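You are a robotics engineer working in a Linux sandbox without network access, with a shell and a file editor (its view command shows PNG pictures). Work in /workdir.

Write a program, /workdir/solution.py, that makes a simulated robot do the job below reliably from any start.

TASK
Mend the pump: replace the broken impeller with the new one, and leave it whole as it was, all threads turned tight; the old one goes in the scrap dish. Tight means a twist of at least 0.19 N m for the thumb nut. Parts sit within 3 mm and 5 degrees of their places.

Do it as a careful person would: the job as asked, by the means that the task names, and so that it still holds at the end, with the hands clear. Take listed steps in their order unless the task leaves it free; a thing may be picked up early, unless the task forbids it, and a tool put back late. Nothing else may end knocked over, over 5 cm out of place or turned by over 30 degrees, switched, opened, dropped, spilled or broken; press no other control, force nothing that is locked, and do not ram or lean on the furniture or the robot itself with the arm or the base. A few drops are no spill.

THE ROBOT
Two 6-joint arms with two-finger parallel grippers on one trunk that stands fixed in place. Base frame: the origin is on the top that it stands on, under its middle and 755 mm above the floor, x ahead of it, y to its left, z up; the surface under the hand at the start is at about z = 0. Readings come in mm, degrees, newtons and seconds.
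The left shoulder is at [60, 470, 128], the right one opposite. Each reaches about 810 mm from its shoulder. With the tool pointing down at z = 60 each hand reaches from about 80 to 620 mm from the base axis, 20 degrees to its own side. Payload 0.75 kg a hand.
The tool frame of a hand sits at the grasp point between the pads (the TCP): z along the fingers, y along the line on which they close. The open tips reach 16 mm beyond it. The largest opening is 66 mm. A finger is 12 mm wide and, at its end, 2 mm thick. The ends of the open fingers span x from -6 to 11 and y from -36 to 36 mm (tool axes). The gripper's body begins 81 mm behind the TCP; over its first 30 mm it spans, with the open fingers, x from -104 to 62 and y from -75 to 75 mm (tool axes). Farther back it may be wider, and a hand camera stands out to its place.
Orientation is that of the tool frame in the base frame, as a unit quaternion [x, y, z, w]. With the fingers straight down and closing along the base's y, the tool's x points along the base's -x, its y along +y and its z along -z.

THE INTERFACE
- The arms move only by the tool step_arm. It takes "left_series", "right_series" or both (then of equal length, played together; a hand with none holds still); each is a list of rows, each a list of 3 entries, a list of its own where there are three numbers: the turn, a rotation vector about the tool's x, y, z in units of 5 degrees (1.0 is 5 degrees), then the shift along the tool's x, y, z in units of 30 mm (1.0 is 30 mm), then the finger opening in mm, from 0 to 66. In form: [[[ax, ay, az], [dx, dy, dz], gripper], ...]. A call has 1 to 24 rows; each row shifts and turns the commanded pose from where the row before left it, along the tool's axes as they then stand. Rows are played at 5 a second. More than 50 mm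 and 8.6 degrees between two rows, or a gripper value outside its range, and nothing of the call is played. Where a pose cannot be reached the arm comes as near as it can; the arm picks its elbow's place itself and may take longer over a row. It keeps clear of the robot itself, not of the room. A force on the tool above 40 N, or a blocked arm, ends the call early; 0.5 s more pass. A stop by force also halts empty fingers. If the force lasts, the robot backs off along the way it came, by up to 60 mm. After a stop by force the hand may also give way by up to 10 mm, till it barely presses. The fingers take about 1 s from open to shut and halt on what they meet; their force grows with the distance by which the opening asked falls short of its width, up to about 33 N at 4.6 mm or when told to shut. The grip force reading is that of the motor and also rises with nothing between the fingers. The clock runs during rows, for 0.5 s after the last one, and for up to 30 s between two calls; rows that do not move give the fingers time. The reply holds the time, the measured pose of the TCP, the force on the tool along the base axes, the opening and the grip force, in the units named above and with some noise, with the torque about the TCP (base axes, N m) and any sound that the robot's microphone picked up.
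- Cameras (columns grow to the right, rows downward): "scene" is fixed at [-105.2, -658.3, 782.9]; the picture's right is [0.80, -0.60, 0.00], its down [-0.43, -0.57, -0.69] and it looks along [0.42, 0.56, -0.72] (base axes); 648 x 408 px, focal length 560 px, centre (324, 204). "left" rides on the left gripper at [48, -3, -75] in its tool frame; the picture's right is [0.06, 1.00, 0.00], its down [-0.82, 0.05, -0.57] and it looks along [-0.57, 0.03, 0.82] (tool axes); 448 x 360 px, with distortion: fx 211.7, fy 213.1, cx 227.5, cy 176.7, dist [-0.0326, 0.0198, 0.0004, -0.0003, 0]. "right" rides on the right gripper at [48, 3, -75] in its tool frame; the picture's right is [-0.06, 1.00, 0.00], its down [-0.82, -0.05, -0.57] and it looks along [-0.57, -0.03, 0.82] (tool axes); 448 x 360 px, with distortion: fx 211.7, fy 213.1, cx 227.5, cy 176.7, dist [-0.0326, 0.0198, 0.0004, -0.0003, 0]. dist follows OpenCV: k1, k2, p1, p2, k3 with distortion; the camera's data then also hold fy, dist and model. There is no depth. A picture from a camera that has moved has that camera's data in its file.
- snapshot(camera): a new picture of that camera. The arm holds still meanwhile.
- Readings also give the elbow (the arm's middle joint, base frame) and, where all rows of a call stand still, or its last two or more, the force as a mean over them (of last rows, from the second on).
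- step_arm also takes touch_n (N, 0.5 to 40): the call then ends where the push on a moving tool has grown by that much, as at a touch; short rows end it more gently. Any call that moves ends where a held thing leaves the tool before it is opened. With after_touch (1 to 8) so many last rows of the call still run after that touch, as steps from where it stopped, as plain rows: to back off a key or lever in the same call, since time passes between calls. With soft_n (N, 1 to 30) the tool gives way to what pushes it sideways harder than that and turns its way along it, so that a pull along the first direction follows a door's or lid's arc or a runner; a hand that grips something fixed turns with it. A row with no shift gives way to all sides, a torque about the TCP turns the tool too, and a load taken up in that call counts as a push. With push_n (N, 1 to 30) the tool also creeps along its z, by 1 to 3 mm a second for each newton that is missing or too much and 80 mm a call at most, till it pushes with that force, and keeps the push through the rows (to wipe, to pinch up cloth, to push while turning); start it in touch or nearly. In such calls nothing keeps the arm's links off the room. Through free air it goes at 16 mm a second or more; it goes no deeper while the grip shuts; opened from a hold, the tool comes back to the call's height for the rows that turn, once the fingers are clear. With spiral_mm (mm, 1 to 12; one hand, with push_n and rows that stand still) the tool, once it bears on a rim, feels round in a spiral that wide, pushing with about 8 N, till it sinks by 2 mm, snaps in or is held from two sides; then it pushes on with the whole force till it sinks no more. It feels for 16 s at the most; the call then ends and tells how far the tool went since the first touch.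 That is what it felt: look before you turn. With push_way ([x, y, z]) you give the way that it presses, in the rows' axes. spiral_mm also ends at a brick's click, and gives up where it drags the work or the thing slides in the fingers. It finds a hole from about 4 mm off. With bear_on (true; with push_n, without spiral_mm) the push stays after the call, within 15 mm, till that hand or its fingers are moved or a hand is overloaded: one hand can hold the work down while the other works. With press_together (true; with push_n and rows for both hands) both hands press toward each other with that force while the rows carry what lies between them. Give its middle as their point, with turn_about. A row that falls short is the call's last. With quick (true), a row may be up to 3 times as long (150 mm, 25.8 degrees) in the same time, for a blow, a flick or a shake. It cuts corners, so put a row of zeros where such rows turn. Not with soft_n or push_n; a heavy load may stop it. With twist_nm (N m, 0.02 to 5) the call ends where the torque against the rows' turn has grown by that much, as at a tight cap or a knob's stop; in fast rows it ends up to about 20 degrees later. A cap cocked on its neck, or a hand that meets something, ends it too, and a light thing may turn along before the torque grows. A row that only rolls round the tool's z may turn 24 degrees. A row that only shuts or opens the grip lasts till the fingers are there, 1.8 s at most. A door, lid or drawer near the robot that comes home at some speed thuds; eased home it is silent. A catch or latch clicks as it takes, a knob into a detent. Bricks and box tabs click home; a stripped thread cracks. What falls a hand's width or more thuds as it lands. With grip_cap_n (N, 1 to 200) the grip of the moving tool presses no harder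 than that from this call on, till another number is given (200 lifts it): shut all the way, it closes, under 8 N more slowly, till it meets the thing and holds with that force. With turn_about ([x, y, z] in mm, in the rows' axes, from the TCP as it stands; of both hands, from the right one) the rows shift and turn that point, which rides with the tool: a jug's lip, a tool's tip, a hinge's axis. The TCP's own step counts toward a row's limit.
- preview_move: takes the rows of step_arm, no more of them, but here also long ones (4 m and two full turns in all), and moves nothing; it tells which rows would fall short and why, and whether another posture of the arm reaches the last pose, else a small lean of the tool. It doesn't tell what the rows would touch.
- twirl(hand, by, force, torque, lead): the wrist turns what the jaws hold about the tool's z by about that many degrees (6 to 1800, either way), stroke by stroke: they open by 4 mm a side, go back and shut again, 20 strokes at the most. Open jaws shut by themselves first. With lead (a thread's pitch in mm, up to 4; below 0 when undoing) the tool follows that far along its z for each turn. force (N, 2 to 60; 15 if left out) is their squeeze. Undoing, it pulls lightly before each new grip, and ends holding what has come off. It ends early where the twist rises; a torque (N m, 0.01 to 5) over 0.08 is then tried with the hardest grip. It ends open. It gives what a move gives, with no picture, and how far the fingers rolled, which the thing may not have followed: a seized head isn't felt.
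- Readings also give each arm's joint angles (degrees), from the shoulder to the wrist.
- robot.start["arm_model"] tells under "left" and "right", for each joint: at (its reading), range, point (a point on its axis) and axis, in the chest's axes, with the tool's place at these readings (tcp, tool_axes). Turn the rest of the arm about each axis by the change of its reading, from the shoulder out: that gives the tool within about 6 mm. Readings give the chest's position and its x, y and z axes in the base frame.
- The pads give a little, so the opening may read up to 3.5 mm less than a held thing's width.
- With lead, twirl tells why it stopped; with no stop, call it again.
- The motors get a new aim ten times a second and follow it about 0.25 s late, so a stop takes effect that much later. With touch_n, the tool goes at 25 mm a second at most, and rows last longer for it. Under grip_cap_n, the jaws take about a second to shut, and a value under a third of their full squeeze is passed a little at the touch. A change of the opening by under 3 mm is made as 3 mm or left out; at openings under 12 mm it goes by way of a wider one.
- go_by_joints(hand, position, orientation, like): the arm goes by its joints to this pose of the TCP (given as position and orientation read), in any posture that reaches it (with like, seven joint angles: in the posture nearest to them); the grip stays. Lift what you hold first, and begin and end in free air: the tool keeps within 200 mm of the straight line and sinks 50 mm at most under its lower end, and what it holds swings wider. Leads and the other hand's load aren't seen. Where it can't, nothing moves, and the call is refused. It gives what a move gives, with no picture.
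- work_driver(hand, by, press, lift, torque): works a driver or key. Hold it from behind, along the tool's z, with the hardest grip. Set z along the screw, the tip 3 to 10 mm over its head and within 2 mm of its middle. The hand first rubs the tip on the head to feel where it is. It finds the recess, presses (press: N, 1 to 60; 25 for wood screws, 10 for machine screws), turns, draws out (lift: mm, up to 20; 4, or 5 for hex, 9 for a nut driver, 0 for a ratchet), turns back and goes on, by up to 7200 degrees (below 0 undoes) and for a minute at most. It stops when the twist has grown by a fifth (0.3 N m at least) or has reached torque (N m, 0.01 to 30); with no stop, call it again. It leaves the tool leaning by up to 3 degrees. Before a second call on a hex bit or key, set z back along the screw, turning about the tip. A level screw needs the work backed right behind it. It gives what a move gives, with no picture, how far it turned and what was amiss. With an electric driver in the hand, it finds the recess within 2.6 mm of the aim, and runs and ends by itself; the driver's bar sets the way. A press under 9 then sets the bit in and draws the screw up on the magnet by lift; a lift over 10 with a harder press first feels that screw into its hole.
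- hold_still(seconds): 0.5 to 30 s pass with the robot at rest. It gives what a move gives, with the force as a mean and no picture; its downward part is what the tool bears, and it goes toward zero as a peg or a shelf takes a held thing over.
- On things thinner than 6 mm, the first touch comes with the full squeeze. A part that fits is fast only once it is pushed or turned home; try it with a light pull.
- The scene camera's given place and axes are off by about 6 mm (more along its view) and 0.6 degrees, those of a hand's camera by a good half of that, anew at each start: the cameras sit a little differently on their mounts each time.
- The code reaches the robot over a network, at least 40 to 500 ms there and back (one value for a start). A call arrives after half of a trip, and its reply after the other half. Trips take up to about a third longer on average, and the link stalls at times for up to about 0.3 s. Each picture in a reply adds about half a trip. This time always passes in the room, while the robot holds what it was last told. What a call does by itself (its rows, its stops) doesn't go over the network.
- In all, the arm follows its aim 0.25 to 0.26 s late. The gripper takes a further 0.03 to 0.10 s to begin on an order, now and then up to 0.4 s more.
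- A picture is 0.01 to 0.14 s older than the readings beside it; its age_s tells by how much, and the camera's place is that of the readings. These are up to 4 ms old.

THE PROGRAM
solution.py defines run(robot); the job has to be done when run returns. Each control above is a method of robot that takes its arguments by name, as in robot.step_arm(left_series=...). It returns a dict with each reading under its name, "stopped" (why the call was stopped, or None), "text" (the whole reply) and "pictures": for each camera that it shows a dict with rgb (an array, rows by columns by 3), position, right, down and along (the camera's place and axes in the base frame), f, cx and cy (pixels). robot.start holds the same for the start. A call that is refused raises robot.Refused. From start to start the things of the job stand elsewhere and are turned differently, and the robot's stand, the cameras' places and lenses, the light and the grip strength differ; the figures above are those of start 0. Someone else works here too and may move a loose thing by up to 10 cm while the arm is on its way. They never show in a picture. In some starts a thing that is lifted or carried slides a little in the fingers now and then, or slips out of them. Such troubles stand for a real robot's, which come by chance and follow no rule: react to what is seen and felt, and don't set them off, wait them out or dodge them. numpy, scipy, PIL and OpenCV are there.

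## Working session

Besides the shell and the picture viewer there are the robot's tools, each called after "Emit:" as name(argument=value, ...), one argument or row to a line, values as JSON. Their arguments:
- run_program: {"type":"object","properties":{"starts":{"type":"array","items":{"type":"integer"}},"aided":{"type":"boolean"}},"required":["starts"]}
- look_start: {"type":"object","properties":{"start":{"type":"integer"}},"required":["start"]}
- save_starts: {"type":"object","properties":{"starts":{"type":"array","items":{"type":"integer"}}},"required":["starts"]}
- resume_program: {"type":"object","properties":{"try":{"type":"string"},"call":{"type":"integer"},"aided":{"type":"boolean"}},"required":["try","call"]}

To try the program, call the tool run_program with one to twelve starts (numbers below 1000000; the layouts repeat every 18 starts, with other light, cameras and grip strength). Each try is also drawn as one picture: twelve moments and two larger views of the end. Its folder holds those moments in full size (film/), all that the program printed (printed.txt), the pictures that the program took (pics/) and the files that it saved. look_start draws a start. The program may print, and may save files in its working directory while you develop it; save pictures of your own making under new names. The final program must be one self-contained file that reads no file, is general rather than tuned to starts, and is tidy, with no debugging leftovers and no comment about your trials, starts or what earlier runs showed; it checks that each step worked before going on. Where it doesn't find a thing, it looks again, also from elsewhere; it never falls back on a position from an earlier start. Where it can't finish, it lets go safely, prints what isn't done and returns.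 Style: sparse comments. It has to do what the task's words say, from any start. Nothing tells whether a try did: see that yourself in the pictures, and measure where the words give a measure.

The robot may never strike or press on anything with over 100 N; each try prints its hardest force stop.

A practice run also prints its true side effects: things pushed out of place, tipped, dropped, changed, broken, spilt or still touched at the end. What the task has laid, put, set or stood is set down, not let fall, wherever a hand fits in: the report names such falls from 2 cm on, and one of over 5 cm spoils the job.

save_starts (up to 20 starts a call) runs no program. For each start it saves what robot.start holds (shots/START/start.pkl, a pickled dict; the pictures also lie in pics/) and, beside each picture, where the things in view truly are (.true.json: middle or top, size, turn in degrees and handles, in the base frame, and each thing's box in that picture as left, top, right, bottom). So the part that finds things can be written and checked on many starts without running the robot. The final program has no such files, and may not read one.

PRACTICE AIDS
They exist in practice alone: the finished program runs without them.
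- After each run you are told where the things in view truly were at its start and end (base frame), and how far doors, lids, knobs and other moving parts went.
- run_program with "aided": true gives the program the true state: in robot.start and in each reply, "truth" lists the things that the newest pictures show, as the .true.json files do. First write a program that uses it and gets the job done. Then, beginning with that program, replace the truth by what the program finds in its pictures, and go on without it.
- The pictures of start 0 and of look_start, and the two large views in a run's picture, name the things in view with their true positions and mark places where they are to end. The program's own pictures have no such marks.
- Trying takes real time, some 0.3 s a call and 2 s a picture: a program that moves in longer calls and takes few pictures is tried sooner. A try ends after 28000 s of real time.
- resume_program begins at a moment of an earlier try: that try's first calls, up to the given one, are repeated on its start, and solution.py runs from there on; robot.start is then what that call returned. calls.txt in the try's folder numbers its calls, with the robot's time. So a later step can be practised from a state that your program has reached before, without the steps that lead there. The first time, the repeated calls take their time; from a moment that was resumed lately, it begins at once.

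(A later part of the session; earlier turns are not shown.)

```bash
cd /workdir/dev; cat src/a_math.py src/b_arm.py
```

```text
from contextlib import suppress
from dataclasses import dataclass
from functools import cached_property, partial
from itertools import combinations

import cv2
import numpy as np
from scipy import ndimage
from scipy.optimize import least_squares
from scipy.spatial.transform import Rotation

UP = np.array([0.0, 0.0, 1.0])
DOWN = np.diag([-1.0, 1.0, -1.0])


def rot(vector):
    return Rotation.from_rotvec(vector, degrees=True).as_matrix()


def rotvec(R):
    return Rotation.from_matrix(R).as_rotvec(degrees=True)


def rz(angle):
    return rot(UP * angle)


def frame(p=(0, 0, 0), R=np.eye(3)):
    T = np.eye(4)
    T[:3, :3], T[:3, 3] = R, p
    return T


def inv(T):
    return frame(-T[:3, :3].T @ T[:3, 3], T[:3, :3].T)


def apply(T, points):
    return np.asarray(points, float) @ T[:3, :3].T + T[:3, 3]


def shifted(T, by):
    return frame(T[:3, 3] + by, T[:3, :3])


def nudge(x):
    return frame(x[:3], rot(x[3:]))


def gap(A, B):
    """Shift (mm) and turn (degrees), along the outer axes, that lead from pose B to pose A."""
    return np.r_[A[:3, 3] - B[:3, 3], rotvec(A[:3, :3] @ B[:3, :3].T)]


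def bearing(v):
    return np.degrees(np.arctan2(v[1], v[0]))


def polar(radius, angle):
    return rz(angle)[:, 0] * radius


def wrap(angle, period=360.0):
    return (angle + period / 2) % period - period / 2


def unit(v):
    return v / (np.linalg.norm(v, axis=-1, keepdims=True) + 1e-9)


def tilt(T):
    return np.degrees(np.arccos(np.clip(T[2, 2], -1, 1)))


def hand_pose(p, heading):
    """Fingers straight down; the camera looks toward the heading."""
    return frame(p, rz(heading) @ DOWN)
JOINTS = [0, 1, 3, 4, 5, 6]
SHOULDER = np.eye(6)[1]


class Trouble(Exception):
    pass


class Arm:
    """One arm: its calibrated kinematics, and moves that take up the joints' friction."""

    def __init__(self, robot, side):
        self.robot, self.side = robot, side
        model = robot.start["arm_model"][side]
        self.zero = np.array(model["at"])[JOINTS]
        self.range = np.array(model["range"])[JOINTS]
        chest = frame(robot.start["chest position"], np.array(robot.start["chest axes"]).T)
        self.points = apply(chest, np.array(model["point"])[JOINTS])
        self.axes = unit(np.array(model["axis"])[JOINTS] @ chest[:3, :3].T)
        self.flange = chest @ frame(model["tcp"], rot(rotvec(np.array(model["tool_axes"]).T)))
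        self.twists = np.zeros((6, 4, 4))
        for W, axis, point in zip(self.twists, self.axes, self.points):
            W[:3, :3], W[:3, 3] = np.cross(np.eye(3), axis), np.cross(point, axis)
        self.shoulder = self.points[1]
        self.errors, self.snapped = np.zeros(11), False
        self.read(robot.start)
        self.opening, self.aim, self.adrift = self.width, self.q + self.sag(self.q), True

    def links(self, q):
        a = np.radians(q - self.zero)[:, None, None]
        steps = np.eye(4) + np.sin(a) * self.twists + (1 - np.cos(a)) * self.twists @ self.twists
        for k in range(1, 6):
            steps[k] = steps[k - 1] @ steps[k]
        return steps

    def nominal(self, q):
        return self.links(q)[5] @ self.flange

    def jacobian(self, q):
        links = self.links(q)
        axes = np.einsum("kij,kj->ki", links[:, :3, :3], self.axes)
        points = np.einsum("kij,kj->ki", links[:, :3, :3], self.points) + links[:, :3, 3]
        tcp = (links[5] @ self.flange)[:3, 3]
        return np.vstack([np.radians(np.cross(axes, tcp - points)).T, axes.T])

    def actual(self, q, errors=None):
        """The tool's true pose at joint readings q: joint offsets, base shift and droop."""
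        e = self.errors if errors is None else errors
        offsets = e[:6].copy()
        offsets[1:3] += e[9:11] * (self.jacobian(q)[2, 1:3] / 6.0)
        return shifted(self.nominal(q + offsets), e[6:9])

    def solve(self, T, q, forward=None):
        """Joint readings near q that give pose T, or None."""
        forward, q = forward or self.actual, q.copy()
        for _ in range(40):
            miss = gap(T, forward(q))
            if np.abs(miss).max() < 0.005:
                return q
            J = self.jacobian(q)
            step = np.linalg.solve(J.T @ J + 1e-4 * np.eye(6), J.T @ miss)
            q += step * min(1.0, 20.0 / np.abs(step).max())
        return None

    def reach(self, q):
        return np.linalg.norm(apply(self.links(q)[3], self.points[4])[:2] - self.shoulder[:2])

    def sag(self, q):
        """Degrees that the joints give under the arm's weight."""
        return np.array([0.0, self.reach(q) / 310 - 0.3, 0.46, 0.0, 0.0, 0.0])

    def slack(self, q):
        """Degrees that a joint's aim must lead it by to overcome its friction."""
        return np.array([0.16, self.reach(q) / 570 + 0.32, 0.47, 0.2, 0.24, 0.23])

    def command(self, aim):
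        return self.nominal(aim - self.sag(aim))

    def swing(self, point):
        return bearing(point[:2] - self.shoulder[:2])

    def joints_for(self, T):
        side, swing = 1 if self.side == "right" else -1, self.swing(T[:3, 3])
        roll = wrap(swing - bearing(T[:2, 1]) + 90)
        q = self.solve(T, np.array([side * swing, 20.0, 75.0, 0.0, 85.0, side * roll]))
        if q is None:
            return None
        q[5] = wrap(q[5])
        inside = np.all(q > self.range[:, 0] + 2) and np.all(q < self.range[:, 1] - 2)
        return q if inside and q[2] > 17 else None

    def read(self, reply):
        value = lambda name: np.array(reply[f"{self.side}_{name}"], float)
        pose = frame(value("position"), Rotation.from_quat(value("orientation")).as_matrix())
        rough = value("joint angles")[JOINTS]
        exact = self.solve(pose, rough, self.nominal)
        self.q = rough if exact is None else exact
        self.force, self.torque = value("contact_force"), value("ft_torque")
        self.width, self.squeeze = float(value("grip_width")), float(value("gripper_force"))
        self.snapped |= "snap" in reply["text"].partition("heard:")[2]
        self.reply = reply

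    @property
    def pose(self):
        return self.actual(self.q)

    @property
    def position(self):
        return self.pose[:3, 3]

    @property
    def twist(self):
        return -self.torque @ self.nominal(self.q)[:3, 2]

    @property
    def heading(self):
        return bearing(-self.pose[:2, 0])

    def play(self, aims, **options):
        """Plays joint aims as rows; returns why the call stopped, if it did."""
        rows = []
        for start, goal in zip([self.aim] + aims, aims):
            step = gap(self.command(goal), self.command(start))
            n = int(max(np.linalg.norm(step[:3]) / 45, np.linalg.norm(step[3:]) / 8.2)) + 1
            poses = [self.command(q) for q in np.linspace(start, goal, n + 1)]
            for before, after in zip(poses, poses[1:]):
                step = gap(inv(before) @ after, np.eye(4))
                rows.append([(step[3:] / 5).round(6).tolist(), (step[:3] / 30).round(6).tolist(), float(self.opening)])
        return self.send(rows, aims[-1], **options)

    def send(self, rows, aim, **options):
        for first in range(0, len(rows), 24):
            self.read(self.robot.step_arm(**{f"{self.side}_series": rows[first:first + 24]}, **options))
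            if self.reply["stopped"]:
                self.aim, self.adrift = self.q, True
                note(self, "STOP", self.reply["stopped"][:90])  #D
                return self.reply["stopped"]
        self.aim = aim
        return None

    def path(self, T, pace, turn, over):
        """Joint angles along the line to pose T, raised to the heights that over gives."""
        goal, start = self.joints_for(T), self.position
        if goal is None:
            raise Trouble("a place is out of reach")
        swing = np.abs(goal - self.q)[3:].max()
        n = int(np.ceil(max(np.linalg.norm(T[:3, 3] - start) / pace, swing / turn, 1)))
        line, rough = np.linspace(start, T[:3, 3], n + 1), np.linspace(self.q, goal, n + 1)
        if over:
            line[:, 2] = over(line)
        steps = [self.solve(frame(p, self.actual(q)[:3, :3]), q) for p, q in zip(line, rough)]
        steps = [q if exact is None else exact for exact, q in zip(steps, rough)]
        rise = [steps[0]] * 3 if line[0, 2] > start[2] + 3 else []
        drop = [steps[-1], goal] if line[-1, 2] > T[2, 3] + 0.1 else []
        return rise + steps[1:] + drop

    def move(self, T, pace=25.0, turn=7.5, rest=1, over=None):
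        steps = self.path(T, pace, turn, over)
        way, aims = np.zeros(6), []
        for before, q in zip([self.q] + steps, steps):
            way = np.clip(way + (q - before) / 0.15, -1, 1)
            aims.append(q + way * self.slack(q))
        return self.play(aims + aims[-1:] * rest)

    def rise(self, by, pace=10.0):
        return self.move(shifted(self.pose, UP * by), pace)

    def grip(self, opening):
        self.opening = opening
        self.play([self.aim])

    def relax(self):
        self.play([self.q])

    def push(self, force, **options):
        if not self.play([self.aim] * 6, push_n=force, **options):
            self.aim, self.adrift = self.nodded(self.q + SHOULDER * self.slack(self.q), force / 2), True

    def settle(self, T, within=0.7, height=1.5, tries=8):
        """Nudges the joints that stick short of pose T, the stiff ones only where it must."""
        scale, extra = np.array([within, within, height, 1.0, 1.0, 1.0]), np.zeros(6)
        for k in range(tries):
            miss = gap(T, self.pose) / scale
            if max(np.hypot(*miss[:2]), *np.abs(miss[2:])) < 1:
                break
            stiff = 0.5 if np.abs(miss[2:5]).max() > 1 else 30.0
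            cost = np.diag([3.0, stiff, stiff, 0.7, 0.7, 0.3])
            step = np.linalg.lstsq(np.vstack([self.jacobian(self.q) / scale[:, None], cost]), np.r_[miss, np.zeros(6)])[0]
            way, before = np.clip(step / 0.08, -1, 1), self.q
            extra *= extra * way > 0
            self.play([self.q + 1.1 * step + way * (self.slack(self.q) - 0.09) + extra] * 2)
            stuck = way * (self.q - before) < 0.4 * np.abs(step)
            extra = np.clip(extra + stuck * way * (0.04 + 0.15 * self.slack(self.q)), -0.6, 0.6)
        self.tally = getattr(self, "tally", []) + [k]  #D
        if k > 5: note(self, "settled", k, gap(T, self.pose))  #D

    def nodded(self, q, down):
        """The joints with the shoulder alone turned so that the tool sinks this far."""
        return q - SHOULDER * down / self.jacobian(q)[2, 1]

    def dip(self, z):
        """Lowers the tool to this height by the shoulder alone, which keeps it from straying sideways."""
        start, down = self.q + SHOULDER * self.slack(self.q), self.position[2] - z
        self.play([self.nodded(start, part) for part in np.linspace(0, down, max(int(down / 1.5), 0) + 2)] + [self.nodded(start, down)])

    def sink(self, T):
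        """Lowers the tool to pose T and on till it stalls; returns how high above T that is."""
        if self.position[2] > T[2, 3] + 8:
            self.move(shifted(T, UP * 4), pace=5)
        for depth in (0, 3, 6, 9):
            before = self.position[2]
            self.move(shifted(T, -UP * depth), pace=2)
            if before - self.position[2] < 1.8 and self.position[2] > T[2, 3] - depth + 2:
                break
        note(self, "sunk", depth, gap(self.pose, T))  #D
        return self.position[2] - T[2, 3]

    def roll(self, angle, step=23.5, **options):
        """Turns the last joint alone, to this reading."""
        n = int(abs(angle - self.aim[5]) / step) + 1
        rows = [[[0, 0, float(angle - self.aim[5]) / n / 5], [0, 0, 0], float(self.opening)]] * n
        return self.send(rows, np.r_[self.aim[:5], angle], **options)

    def reset(self):
        """In free air, commands the present pose outright, so that the command is known again."""
        aim, T = self.q, self.command(self.q)
        self.read(self.robot.go_by_joints(hand=self.side, position=T[:3, 3].tolist(), like=list(self.reply[f"{self.side}_joint angles"]),
                                          orientation=Rotation.from_matrix(T[:3, :3]).as_quat().tolist()))
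        self.aim, self.adrift = aim, False
```

```bash
cd /workdir/dev; cat src/c_vision.py src/d_parts.py src/e_hand.py
```

```text
TABLE, BLACK, WHITE, BRASS, STEEL, YELLOW, HOLE, BLUE, RED, PLATE, TRAY, TAN = range(12)
COLOURS = np.array([[150, 85, 50], [50, 47, 45], [195, 190, 178], [175, 125, 35], [150, 148, 142],
                    [190, 150, 30], [60, 50, 40], [35, 60, 140], [170, 45, 30], [200, 200, 200],
                    [120, 155, 180], [130, 95, 55]], float)
FINGER = np.array([[8.4, 0.2, 17.5], [-1.4, -0.2, 16.0], [-18.4, 4.7, -30.0], [17.3, 23.0, -30.0]])


class Solid:
    """An upright cylinder (size is a radius) or box (size is a pair of half widths) of a part."""

    def __init__(self, size, low, high, colour, edges="", at=np.eye(4)):
        self.size, self.low, self.high = size, low, high
        self.colour, self.edges, self.at = colour, edges, at
        self.round = np.isscalar(size)

    def moved(self, T):
        return Solid(self.size, self.low, self.high, self.colour, self.edges, T @ self.at)

    def depth(self, rays):
        """Where rays from the origin enter it."""
        eye = -self.at[:3, :3].T @ self.at[:3, 3]
        d = rays @ self.at[:3, :3]
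        d = np.where(np.abs(d) < 1e-9, 1e-9, d)
        ends = [(np.array([[self.low], [self.high]]) - eye[2]) / d[:, 2]]
        if self.round:
            a, b = d[:, 0] ** 2 + d[:, 1] ** 2, d[:, :2] @ eye[:2]
            root = np.sqrt(np.maximum(b * b - a * (eye[:2] @ eye[:2] - self.size ** 2), 0))
            ends.append(np.array([-b - root, -b + root]) / a)
        else:
            ends += [(np.array([[-h], [h]]) - eye[k]) / d[:, k] for k, h in enumerate(self.size)]
        enter, leave = np.min(ends, 1).max(0), np.max(ends, 1).min(0)
        return np.where((enter < leave) & (enter > 0), enter, np.inf)

    def outline(self, step):
        """Points and tangents on its top (t), bottom (b) and side (s) edges, seen from the origin."""
        eye = -self.at[:3, :3].T @ self.at[:3, 3]
        step *= np.linalg.norm(eye - UP * self.high)
        levels = [z for z, key in ((self.low, "b"), (self.high, "t")) if key in self.edges]
        points, tangents, lines = [np.zeros((0, 3))], [np.zeros((0, 3))], []
        if self.round:
            a = np.linspace(0, 2 * np.pi, int(np.clip(6.3 * self.size / step, 12, 160)), endpoint=False)
            for z in levels:
                points.append(np.c_[np.cos(a), np.sin(a), 0 * a] * self.size + UP * z)
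                tangents.append(np.c_[-np.sin(a), np.cos(a), 0 * a])
            half = np.degrees(np.arccos(min(1.0, self.size / np.hypot(*eye[:2]))))
            corners = [polar(self.size, bearing(eye) + s * half) for s in (-1, 1) if half > 10]
        else:
            corners = np.array([[-1, -1, 0], [1, -1, 0], [1, 1, 0], [-1, 1, 0]]) * [*self.size, 0]
            lines = [(corners[k - 1] + UP * z, corners[k] + UP * z) for k in range(4) for z in levels]
        if "s" in self.edges:
            lines += [(c + UP * self.low, c + UP * self.high) for c in corners]
        for a, b in lines:
            seen = np.linalg.norm(np.cross(b - a, unit((a + b) / 2 - eye)))
            n = int(np.clip(seen / step, 1, 80))
            points.append(a + (np.arange(n)[:, None] + 0.5) / n * (b - a))
            tangents.append(np.tile(unit(b - a), (n, 1)))
        return apply(self.at, np.vstack(points)), np.vstack(tangents) @ self.at[:3, :3].T


def placed(solids, T):
    return [solid.moved(T) for solid in solids]


def cast(solids, rays, backdrop=TABLE):
    depths = np.array([solid.depth(rays) for solid in solids] + [np.full(len(rays), 1e6)])
    return depths.min(0), np.array([s.colour for s in solids] + [backdrop])[depths.argmin(0)]


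def tone(rgb):
    """Brightness and two colour contrasts, on a log scale."""
    r, g, b = np.moveaxis(np.log(rgb + 20.0), -1, 0)
    return np.stack([(r + g + b) / 6, r - b, 2 * g - r - b], -1)


def ramp(x, none, full):
    return np.clip((x - none) / (full - none), 0, 1)


def likeness(rgb):
    """How much each pixel looks like each colour, from 0 to 1."""
    rgb = cv2.GaussianBlur(rgb, (0, 0), 0.7)
    _, warm, green = np.moveaxis(tone(rgb), -1, 0)
    hue, chroma, light = np.degrees(np.arctan2(green, warm)), np.hypot(warm, green), rgb.max(2)
    return {TABLE: ramp(hue, -28, -22) * ramp(hue, 8, 3) * ramp(chroma, 0.2, 0.3),
            BLACK: ramp(light, 180, 110) * ramp(chroma, 0.45, 0.3),
            WHITE: ramp(light, 80, 120) * ramp(chroma, 0.6, 0.4) * ramp(warm, -0.08, 0.02),
            BRASS: ramp(hue, 10, 18) * ramp(hue, 80, 65) * ramp(chroma, 0.35, 0.6),
            TAN: ramp(hue, 4, 10) * ramp(hue, 35, 25) * ramp(chroma, 0.3, 0.45),
            RED: ramp(hue, -20, -27) * ramp(green, -0.2, -0.35) * (warm > 0),
            BLUE: ramp(warm, -0.25, -0.55),
            TRAY: ramp(warm, 0.02, -0.06) * ramp(light, 45, 65)}


class View:
    """A picture with its camera."""

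    def __init__(self, picture):
        self.rgb = np.asarray(picture["rgb"], np.float32)
        axes = np.column_stack([picture["right"], picture["down"], picture["along"]])
        self.stated = frame(picture["position"], rot(rotvec(axes)))
        self.pose = self.stated
        self.focal = np.array([picture["f"], picture.get("fy", picture["f"])])
        self.centre = np.array([picture["cx"], picture["cy"]]) - 0.5
        self.lens = picture.get("dist", np.zeros(5))
        self.size = np.array(self.rgb.shape[1::-1])
        self.hidden = np.zeros(self.rgb.shape[:2], bool)

    @cached_property
    def likeness(self):
        return likeness(self.rgb)

    def plan(self, colour, cells, z=0.0):
        """The likeness to a colour at a map's cells on a level; NaN where they aren't seen."""
        points = apply(inv(self.pose), cells + UP * z)
        pixels = self.pixels(points)
        seen = self.shows(pixels) & (points[..., 2] > 0.55 * np.linalg.norm(points, axis=-1))
        return np.where(seen, self.sample(pixels, self.likeness[colour])[..., 0], np.nan)

    def backdrop(self, pose, radius):
        """The colour that prevails around a place."""
        ring = np.array([pose[:3, 3] + polar(radius + 5, angle) for angle in range(0, 360, 15)])
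        return max((TABLE, TRAY, RED, BLACK, WHITE), key=lambda colour: np.nansum(self.plan(colour, ring)))

    def distort(self, xy):
        k1, k2, p1, p2, k3 = self.lens
        x, y = xy[..., 0], xy[..., 1]
        r = np.minimum(x * x + y * y, 3.0)
        gain = 1 + r * (k1 + r * (k2 + r * k3))
        return np.stack([x * gain + 2 * p1 * x * y + p2 * (r + 2 * x * x),
                         y * gain + 2 * p2 * x * y + p1 * (r + 2 * y * y)], -1)

    def pixels(self, points):
        """Projects points given in the camera's frame."""
        return self.distort(points[..., :2] / np.maximum(points[..., 2:], 1.0)) * self.focal + self.centre

    def project(self, points):
        return self.pixels(apply(inv(self.pose), points))

    def rays(self, pixels):
        seen = (np.asarray(pixels, float) - self.centre) / self.focal
        xy = seen
        for _ in range(5):
            xy = xy + seen - self.distort(xy)
        return np.concatenate([xy, np.ones_like(xy[..., :1])], -1)

    def on_level(self, pixels, z):
        d = self.rays(pixels) @ self.pose[:3, :3].T
        return self.pose[:3, 3] + d * (z - self.pose[2, 3]) / np.minimum(d[..., 2:], -0.02)

    def sample(self, pixels, image=None):
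        image = np.atleast_3d(self.rgb if image is None else image)
        where = [pixels[..., 1], pixels[..., 0]]
        return np.stack([ndimage.map_coordinates(image[..., k], where, order=1, mode="nearest")
                         for k in range(image.shape[2])], -1)

    def inside(self, pixels, border=4):
        return np.all((pixels > border) & (pixels < self.size - 1 - border), -1)

    def shows(self, pixels):
        x, y = np.moveaxis(np.clip(pixels, 0, self.size - 1).astype(int), -1, 0)
        return self.inside(pixels) & ~self.hidden[y, x]

    def hide_fingers(self, mount, width, margin=3):
        front, inner, heel, outer = FINGER
        heel, shoulder = inner + 1.6 * (heel - inner), front + 0.75 * (outer - front)
        corners = np.array([front, inner, heel, heel + [0, 90, 0], shoulder + [0, 90, 0], shoulder, front])
        rim = np.vstack([np.linspace(a, b, 8) for a, b in zip(corners, corners[1:])]) + [0, width / 2, 0]
        mask = np.zeros(self.rgb.shape[:2], np.uint8)
        for side in (-1, 1):
            cv2.fillPoly(mask, [self.pixels(apply(inv(mount), rim * [1, side, 1])).round().astype(np.int32)], 1)
        self.hidden = ndimage.binary_dilation(mask, iterations=margin)

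    def find_edges(self, pixels, normals, before, after, reach):
        """Looks along the normals for the step between two colours: places and weights."""
        offsets = np.arange(-reach - 3, reach + 3.01, 0.5)
        line = pixels[:, None] + offsets[:, None] * normals[:, None]
        along = normals[:, None, ::-1] * [-0.9, 0.9]
        colour = (self.sample(line - along) + self.sample(line) + self.sample(line + along)) / 3
        level = np.einsum("nkc,nc->nk", tone(colour), unit(tone(COLOURS[after]) - tone(COLOURS[before])))
        rise = level[:, 8:-4] - level[:, 4:-8]
        rows = np.arange(len(pixels))
        index = (rise * np.exp(-0.6 * (offsets[6:-6] / reach) ** 2)).argmax(1)
        strength, index = rise[rows, index], index + 6
        for _ in range(2):
            window = colour[rows[:, None], np.clip(index[:, None] + np.arange(-4, 5), 0, len(offsets) - 1)]
            step = window[:, -1] - window[:, 0]
            slope = np.maximum(np.einsum("nkc,nc->nk", np.diff(window, axis=1), unit(step)), 0) ** 2
            offset = offsets[index] + slope @ (np.arange(8) / 2 - 1.75) / (slope.sum(1) + 1e-9)
            index = np.clip(np.round(2 * (offset - offsets[0])).astype(int), 0, len(offsets) - 1)
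        weight = np.clip((strength - 0.03) / 0.1, 0, 1) * np.clip(np.linalg.norm(step, axis=1) / 30, 0, 1)
        return pixels + offset[:, None] * normals, weight

    def normals(self, points, tangents):
        return unit(self.pixels(points + 0.1 * tangents) - self.pixels(points))[:, ::-1] * [1, -1]

    def contour(self, solids, around, backdrop, clear=2.5):
        """Visible edge points of solids in the camera's frame, with the colours on either side."""
        points, tangents = map(np.vstack, zip(*[s.outline(2.2 / self.focal[0]) for s in solids if s.edges]))
        keep = (points[:, 2] > 20) & self.shows(self.pixels(points))
        points, tangents = points[keep], tangents[keep]
        scene = solids + around
        keep = cast(scene, points / points[:, 2:])[0] > points[:, 2] - 0.5
        points, normals = points[keep], self.normals(points[keep], tangents[keep])
        probes = self.pixels(points) + np.array([-clear, -0.3, 0.3, clear])[:, None, None] * normals
        far, before, after, beyond = cast(scene, self.rays(probes).reshape(-1, 3), backdrop)[1].reshape(4, -1)
        keep = (far == before) & (after == beyond) & (COLOURS[before] != COLOURS[after]).any(1)
        return points[keep], normals[keep], before[keep], after[keep]


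class Fit:
    """Moves a part's pose, within a spread, till its outline lies on the edges in the views."""

    def __init__(self, views, solids, guess, spread, around=(), backdrop=TABLE, reaches=(8, 5, 3, 2, 2), clear=2.5):
        self.pose, self.score, self.count, self.marks = guess, 0.0, 0, []
        self.information = np.zeros((6, 6))
        prior = np.diag(1 / np.array(spread, float) ** 2)
        for reach in reaches:
            self.marks = []
            for view in views:
                T = inv(view.pose) @ self.pose
                points, normals, before, after = view.contour(
                    placed(solids, T), placed(around, inv(view.pose)), backdrop, clear)
                if len(points):
                    found, weight = view.find_edges(view.pixels(points), normals, before, after, reach)
                    self.marks.append((view, apply(inv(T), points), normals, found, weight))
            if not self.marks:
                return
            weight = np.concatenate([mark[4] for mark in self.marks])
            for _ in range(4):
                misses = self.misses(self.pose)
                J = np.column_stack([(self.misses(self.pose @ nudge(0.02 * e)) - misses) / 0.02 for e in np.eye(6)])
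                w = weight / (1 + (4 * misses / reach) ** 2) / (0.4 * reach) ** 2
                self.information = J.T @ (w[:, None] * J)
                away = gap(inv(guess) @ self.pose, np.eye(4))
                self.pose = self.pose @ nudge(-np.linalg.solve(self.information + prior, J.T @ (w * misses) + prior @ away))
        self.good = weight * (np.abs(self.misses(self.pose)) < 1.0)
        self.count, self.score = self.good.sum(), self.good.mean()

    def misses(self, pose):
        return np.concatenate([((view.project(apply(pose, points)) - found) * normals).sum(1)
                               for view, points, normals, found, _ in self.marks])


def grid(centre, radius, step):
    span = np.arange(-radius, radius + step / 2, step)
    return np.stack(np.meshgrid(centre[0] + span, centre[1] + span, [0.0], indexing="ij"), -1)[:, :, 0]


def search(view, marks, guess, radius, turn=0.0, count=3):
    """The places within radius and turn of a guess where the marks' colours match best."""
    step, margin = 2.0 if radius < 100 else 3.0, 48
    cells = grid(guess[:3, 3], radius + margin * step, step)
    plans = {key: ndimage.gaussian_filter(np.nan_to_num(view.plan(key[0], cells, guess[2, 3] + key[1]), nan=0.3), 0.8)
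             for key in {(colour, point[2]) for colour, point, _ in marks}}
    yaws = bearing(guess[:2, 0]) + np.arange(-turn, turn + 1, 5.0)
    cells = cells[margin:-margin, margin:-margin]
    scores = np.zeros((len(yaws), len(cells), len(cells)), np.float32)
    for score, R in zip(scores, map(rz, yaws)):
        for colour, point, weight in marks:
            i, j = margin + np.round(R @ point / step).astype(int)[:2]
            score += weight * plans[colour, point[2]][i:i + len(cells), j:j + len(cells)]
    scores /= sum(weight for *_, weight in marks if weight > 0)
    found = []
    for _ in range(count):
        k, i, j = np.unravel_index(scores.argmax(), scores.shape)
        found.append((float(scores[k, i, j]), frame(cells[i, j] + UP * guess[2, 3], rz(yaws[k]))))
        near = np.linalg.norm(cells - cells[i, j], axis=-1) < 15
        scores[(np.abs(wrap(yaws - yaws[k])) < 30)[:, None, None] & near] = -1
    return found


def finger_outline(view, mount):
    """Points on the fingers' outline in the tool's frame, and their outward normals in the picture."""
    front, inner, heel, outer = FINGER + [0, view.width / 2, 0]
    points, tangents = [], []
    for side in (-1, 1):
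        for a, b, first, last, n in ((front, inner, 0.2, 0.8, 8), (inner, heel, 0.05, 0.95, 24), (outer, front, 0.4, 0.92, 16)):
            points.append((a + np.linspace(first, last, n)[:, None] * (b - a)) * [1, side, 1])
            tangents.append(np.tile(unit(a - b) * [side, 1, side], (n, 1)))
    points = np.vstack(points)
    return points, view.normals(apply(inv(mount), points), np.vstack(tangents) @ mount[:3, :3])
STUD_ANGLES = (0, 115, -115)
STUDS = [polar(52, angle) for angle in STUD_ANGLES]
FLANGE_Z, SHAFT_TOP, STUD_TOP, PUMP_TOP, TRAY_Z, DISH_Z = 56.0, 84.0, 103.0, 124.0, 6.0, 4.0


def spots(colour, radius, z, weight, count=6, centre=np.zeros(3)):
    """Marks on a circle where a colour is (or, with a weight under 0, is not) to be seen."""
    return [(colour, centre + polar(radius, 360 * (k + 0.5) / count) + UP * z, weight / count) for k in range(count)]


@dataclass(eq=False)
class Part:
    """A part's shape (mm, from the middle of its foot), its seat in the pump and how it is gripped."""
    name: str
    solids: list
    marks: list
    seat: np.ndarray
    radius: float
    height: float
    grip: tuple
    width: float
    opening: float
    period: float = 0.0
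    phase: float = 0.0


def impeller(colour):
    vanes = [Solid((21, 1.2), 2.7, 16.5, colour, "ts", frame(R=rz(angle))) for angle in (0, 90)]
    return [Solid(21, 0, 2.7, colour, "t"), Solid(7, 2.7, 20, colour), Solid(3.4, 19.99, 20.01, HOLE, "t")] + vanes


def housing():
    outlet = frame((0, 0, 20.5), rot((0, -90, 0)))
    solids = [Solid(32, 0, 40, WHITE, "tbs"), Solid(15, 40, 68, WHITE, "t"), Solid(16.2, 40, 63, WHITE),
              Solid(11, 67.99, 68.01, HOLE, "t"), Solid(10.5, 20, 53, WHITE, "s", outlet), Solid(11.7, 53, 64, WHITE, "", outlet)]
    for angle, stud in zip(STUD_ANGLES, STUDS):
        solids += [Solid(9, 2, 40, WHITE, "ts", frame(stud)), Solid((10, 2), 4, 36, WHITE, "", frame(0.7 * stud, rz(angle)))]
    return solids


MOTOR = [Solid((68, 75), 0, 6, PLATE, "t"), Solid(63, 50, FLANGE_Z, BLACK, "tbs"), Solid(45, 6, 50, BLACK),
         Solid((21, 36), 6, 44, YELLOW, at=frame((-41, 0, 0))), Solid(27.5, FLANGE_Z, 58.6, RED, "tb")]
MOTOR += [Solid(3, FLANGE_Z, STUD_TOP - 7, BLACK, at=frame(stud)) for stud in STUDS]
MOTOR += [Solid(3, STUD_TOP - 7, STUD_TOP, STEEL, "s", frame(stud)) for stud in STUDS]

HOUSING = Part("housing", housing(),
               spots(WHITE, 24, 40, 2, 10) + spots(WHITE, 13, 68, 1) + spots(WHITE, 44, 40, -1.5, 6)
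               + spots(WHITE, 4, 30, 0.5, 3, polar(52, 180)) + sum((spots(WHITE, 6, 40, 0.7, 4, stud) for stud in STUDS), []),
               frame(UP * FLANGE_Z), radius=64, height=68, grip=(2.5, 66), width=29, opening=50, period=360)
NUTS = [Part("thumb nut", [Solid(12.6, 7, 16, BRASS, "t"), Solid(8, 0, 7, BRASS), Solid(3.35, 15.99, 16.01, HOLE, "t")],
             spots(BRASS, 8, 16, 1, 8) + spots(BRASS, 21, 16, -0.6, 8),
             frame(stud + UP * 96), radius=13, height=16, grip=(0, 22), width=22, opening=36, period=45, phase=22.5) for stud in STUDS]
CAP = Part("shaft cap", [Solid(8, 0, 12.7, BLUE, "tbs"), Solid(6.7, 12.7, 14, BLUE, "t")], spots(BLUE, 4, 14, 1) + spots(BLUE, 15, 14, -0.6, 8),
           frame(UP * 76), radius=8, height=14, grip=(2.5, 19), width=15, opening=30)
OLD = Part("broken impeller", impeller(TAN), spots(TAN, 14, 5, 1, 12) + spots(TAN, 29, 5, -0.8, 12),
           frame(UP * FLANGE_Z), radius=21, height=20, grip=(2.5, 23.5), width=15, opening=36, period=90, phase=45)
NEW = Part("new impeller", impeller(WHITE), spots(WHITE, 14, 5, 1, 12) + spots(WHITE, 30, 5, -0.8, 12),
           frame(UP * FLANGE_Z), radius=21, height=20, grip=(2.5, 23), width=40, opening=56, period=90)


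def pump_solids(fitted):
    return MOTOR + [solid.moved(part.seat) for part in fitted for solid in part.solids if solid.round or part is HOUSING]


def pump_marks(fitted):
    marks = spots(BLACK, 45, FLANGE_Z, 1.5, 6)
    marks += [(WHITE, np.array([x, y, 6.0]), 0.2) for x in (-61, 61) for y in (-68, 68)]
    if HOUSING not in fitted:
        return marks + spots(RED, 26, 59, 4, 16) + spots(RED, 15, 59, -2) + spots(RED, 38, 59, -2)
    for part in (HOUSING, *NUTS):
        if part in fitted:
            marks += [(colour, apply(part.seat, point), weight) for colour, point, weight in part.marks
                      if part is not HOUSING or np.hypot(*point[:2]) < 45 or point[2] < 40]
    return marks


def align_vanes(view, pose):
    """Turns an impeller's pose to where its vanes show as ridges."""
    angles = np.arange(0.0, 360.0, 1.5)
    turns = np.array([rz(angle) for angle in angles])
    strips = np.array([[[r, side, 16.5] for r in np.arange(9.0, 19.0)] for side in (-2.2, 0.0, 2.2)])
    pixels = view.project(apply(pose, np.einsum("aij,skj->aski", turns, strips)))
    before, on, after = np.moveaxis(tone(view.sample(pixels))[..., 0], 1, 0)
    ridge = np.clip(on - np.maximum(before, after), 0, 0.05) * view.shows(pixels[:, 1])
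    score = ndimage.gaussian_filter1d(ridge.sum(1).reshape(4, -1).sum(0), 2, mode="wrap")
    return pose @ frame(R=rz(wrap(angles[score.argmax()], 90)))
CELL = 5.0
CELLS = grid((300, -150), 600, CELL)
FLATS = 22.85


def cells_from(pose):
    return np.linalg.norm(CELLS[..., :2] - pose[:2, 3], axis=-1)


class Hand(Arm):
    """An arm with its camera and its load; it calibrates itself on what it sees."""

    def __init__(self, robot, side):
        super().__init__(robot, side)
        self.stated_mount = inv(self.nominal(self.q)) @ View(robot.start["pictures"][side]).stated
        self.mount = self.stated_mount
        self.sightings = []
        self.load, self.held, self.lost = None, None, None
        self.floor = None

    def send(self, rows, aim, **options):
        stopped = super().send(rows, aim, **options)
        if self.load and self.width < 0.5 * self.load.width:
            self.lost, self.load = self.load, None
            raise Trouble(f"the {self.lost.name} slipped out")
        return stopped

    def load_solids(self):
        return placed(self.load.solids, self.pose @ self.held) if self.load else []

    def grip_pose(self, part, pose, heading):
        ahead, height = part.grip
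        return hand_pose(pose[:3, 3] + polar(ahead, heading) + UP * height, heading)

    def take(self, part, pose):
        """Shuts on a part that stands at this pose; the pads centre it and set it square."""
        if part.period < 90:
            pose = frame(pose[:3, 3], rz(self.heading - part.phase))
        held = inv(self.pose) @ pose
        self.grip(0)
        if part not in NUTS or np.abs(held[:3, 3] - [0, 0, 22]).max() > 2: note(self, "take", part.name, held[:3, 3])  #D
        if not part.width - 3 < self.width < part.width + 4:
            self.grip(part.opening)
            return False
        upright = np.degrees(np.arctan2(held[1, 2], -held[2, 2]))
        self.load, self.held = part, frame(held[:3, 3] * [1, 0, 1], rot((-upright, 0, 0)) @ held[:3, :3])
        return True

    def take_flats(self, nut, pose):
        """Shuts on a nut's flats; a grip on its corners is wider, and would let it roll aside."""
        for turn in (15, 15, 22.5, 15, 15):
            if not self.take(nut, pose):
                return False
            if self.width < FLATS:
                return True
            note(self, "corners")  #D
            self.release(32)
            self.roll(self.q[5] - np.copysign(turn, self.q[5]))
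        return self.take(nut, pose)

    def release(self, opening):
        self.load = None
        self.grip(opening)

    def check_load(self, view, around):
        """Measures where the load sits between the fingers."""
        part, tool = self.load, self.actual(view.q)
        yaw = 3.0 if part.period >= 90 else 0.01
        fit = Fit([view], part.solids, tool @ self.held, (1, 0.5, 0.1, 0.1, 0.3, yaw), around, reaches=(4, 3, 2, 2))
        free = Fit([view], part.solids, tool @ self.held, (4, 1, 4, 1, 5, yaw), around)
        note(self, "in hand", part.name, *[x for f in (fit, free) for x in (round(f.count), f.score, gap(inv(tool) @ f.pose, self.held).round(1))])  #D
        if free.count > 1.2 * fit.count:
            fit = free
        if fit.score > 0.4:
            self.held = inv(tool) @ fit.pose

    def look(self):
        view = View(self.robot.snapshot(camera=self.side)["pictures"][self.side])
        q = self.solve(view.stated @ inv(self.stated_mount), self.q, self.nominal)
        view.q, view.width = self.q if q is None else q, self.width
        return self.locate(view)

    def locate(self, view):
        view.pose = self.actual(view.q) @ self.mount
        view.hide_fingers(self.mount, view.width)
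        return view

    def fit_mount(self, views):
        """Finds where the camera sits from the fingers' outline."""
        shifts = np.mgrid[-12:13:1.5, -12:13:1.5, -15:16:1.5].reshape(3, -1).T
        score = -np.sum(shifts ** 2, 1) / 50 * len(views)
        for view in views:
            dark = np.clip((125 - view.rgb.max(2)) / 30, 0, 1) * np.clip((35 - view.rgb[..., 0] + view.rgb[..., 2]) / 15, 0, 1)
            points, normals = finger_outline(view, self.stated_mount)
            pixels = view.pixels(apply(inv(self.stated_mount), points) - shifts[:, None])
            for side in (-1, 1):
                score -= side * view.sample(pixels + 2.5 * side * normals, ndimage.gaussian_filter(dark, 1.5)).sum((1, 2))
        x = np.r_[shifts[score.argmax()], 0, 0, 0]
        for reach in (5, 3, 2):
            marks = []
            for view in views:
                mount = self.stated_mount @ nudge(x)
                points, normals = finger_outline(view, mount)
                colours = np.ones(len(points), int)
                found, weight = view.find_edges(view.pixels(apply(inv(mount), points)), normals, BLACK * colours, WHITE * colours, reach)
                marks.append((view, points, normals, found, np.sqrt(weight) * view.inside(found)))

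            def misses(x):
                back = inv(self.stated_mount @ nudge(x))
                return np.concatenate([((view.pixels(apply(back, points)) - found) * normals).sum(1) * weight
                                       for view, points, normals, found, weight in marks] + [x / [6, 6, 6, 0.3, 0.3, 0.3]])

            x = least_squares(misses, x, loss="cauchy", f_scale=reach / 4).x
        self.mount = self.finger_mount = self.stated_mount @ nudge(x)
        return np.mean(np.abs(misses(x)) < 1)

    def map_floor(self, views):
        """Marks how far each cell lies inside (or, under 0, outside) the bare table and the tray."""
        table = np.array([self.locate(view).plan(TABLE, CELLS) for view in views])
        tray = np.array([view.plan(TRAY, CELLS, 16) for view in views])
        self.floor = {}
        for colour, bare in ((TABLE, (table > 0.5).any(0)), (TRAY, np.nansum(tray, 0) > 0.5 * np.isfinite(tray).sum(0))):
            bare = ndimage.binary_opening(ndimage.binary_closing(bare), iterations=3)
            bare = ndimage.binary_fill_holes(bare) if colour == TRAY else bare
            self.floor[colour] = CELL * (ndimage.distance_transform_edt(bare) - ndimage.distance_transform_edt(~bare))

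    def on_floor(self, pose):
        if self.floor is None:
            return True
        cell = np.unravel_index(cells_from(pose).argmin(), CELLS.shape[:2])
        return max(inside[cell] for inside in self.floor.values()) > -20

    def sight(self, view, fit, centre):
        """Keeps a sighting of the fixed landmark."""
        about = np.eye(6)
        about[:3, 3:] = np.radians(np.cross(np.eye(3), -np.asarray(centre, float)))
        covariance = about @ np.linalg.inv(fit.information + 1e-3 * np.eye(6)) @ about.T
        covariance += np.diag([0.15, 0.15, 0.15, 0.05, 0.05, 0.05]) ** 2
        whiten = np.linalg.cholesky(np.linalg.inv(covariance)).T
        self.sightings.append((view.q, inv(view.pose) @ fit.pose @ frame(centre), frame(centre), whiten))

    def calibrate(self, landmark, level):
        """Fits the arm's errors, the camera's mount and the landmark's place to the sightings."""
        def unpack(x):
            return x[:11], self.finger_mount @ nudge(x[11:17]), frame((x[17], x[18], level), rz(x[19]))

        def misses(x):
            errors, mount, place = unpack(x)
            out = [errors / [2, 1.5, 1.5, 4, 4, 4, 8, 8, 8, 0.5, 0.5], x[11:17] / [1, 1, 1, 0.3, 0.3, 0.3]]
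            out.append(gap(inv(self.finger_mount) @ mount, np.eye(4))[2:3] / 0.5)
            for q, seen, centre, whiten in self.sightings:
                out.append(whiten @ gap(inv(place @ centre) @ self.actual(q, errors) @ mount @ seen, np.eye(4)))
            return np.concatenate(out)

        x = np.r_[self.errors, gap(inv(self.finger_mount) @ self.mount, np.eye(4)), landmark[:2, 3], bearing(landmark[:2, 0])]
        result = least_squares(misses, x, loss="soft_l1", f_scale=2.0, max_nfev=15)
        self.errors, self.mount, landmark = unpack(result.x)
        self.residual = result.fun  #D
        return landmark
```

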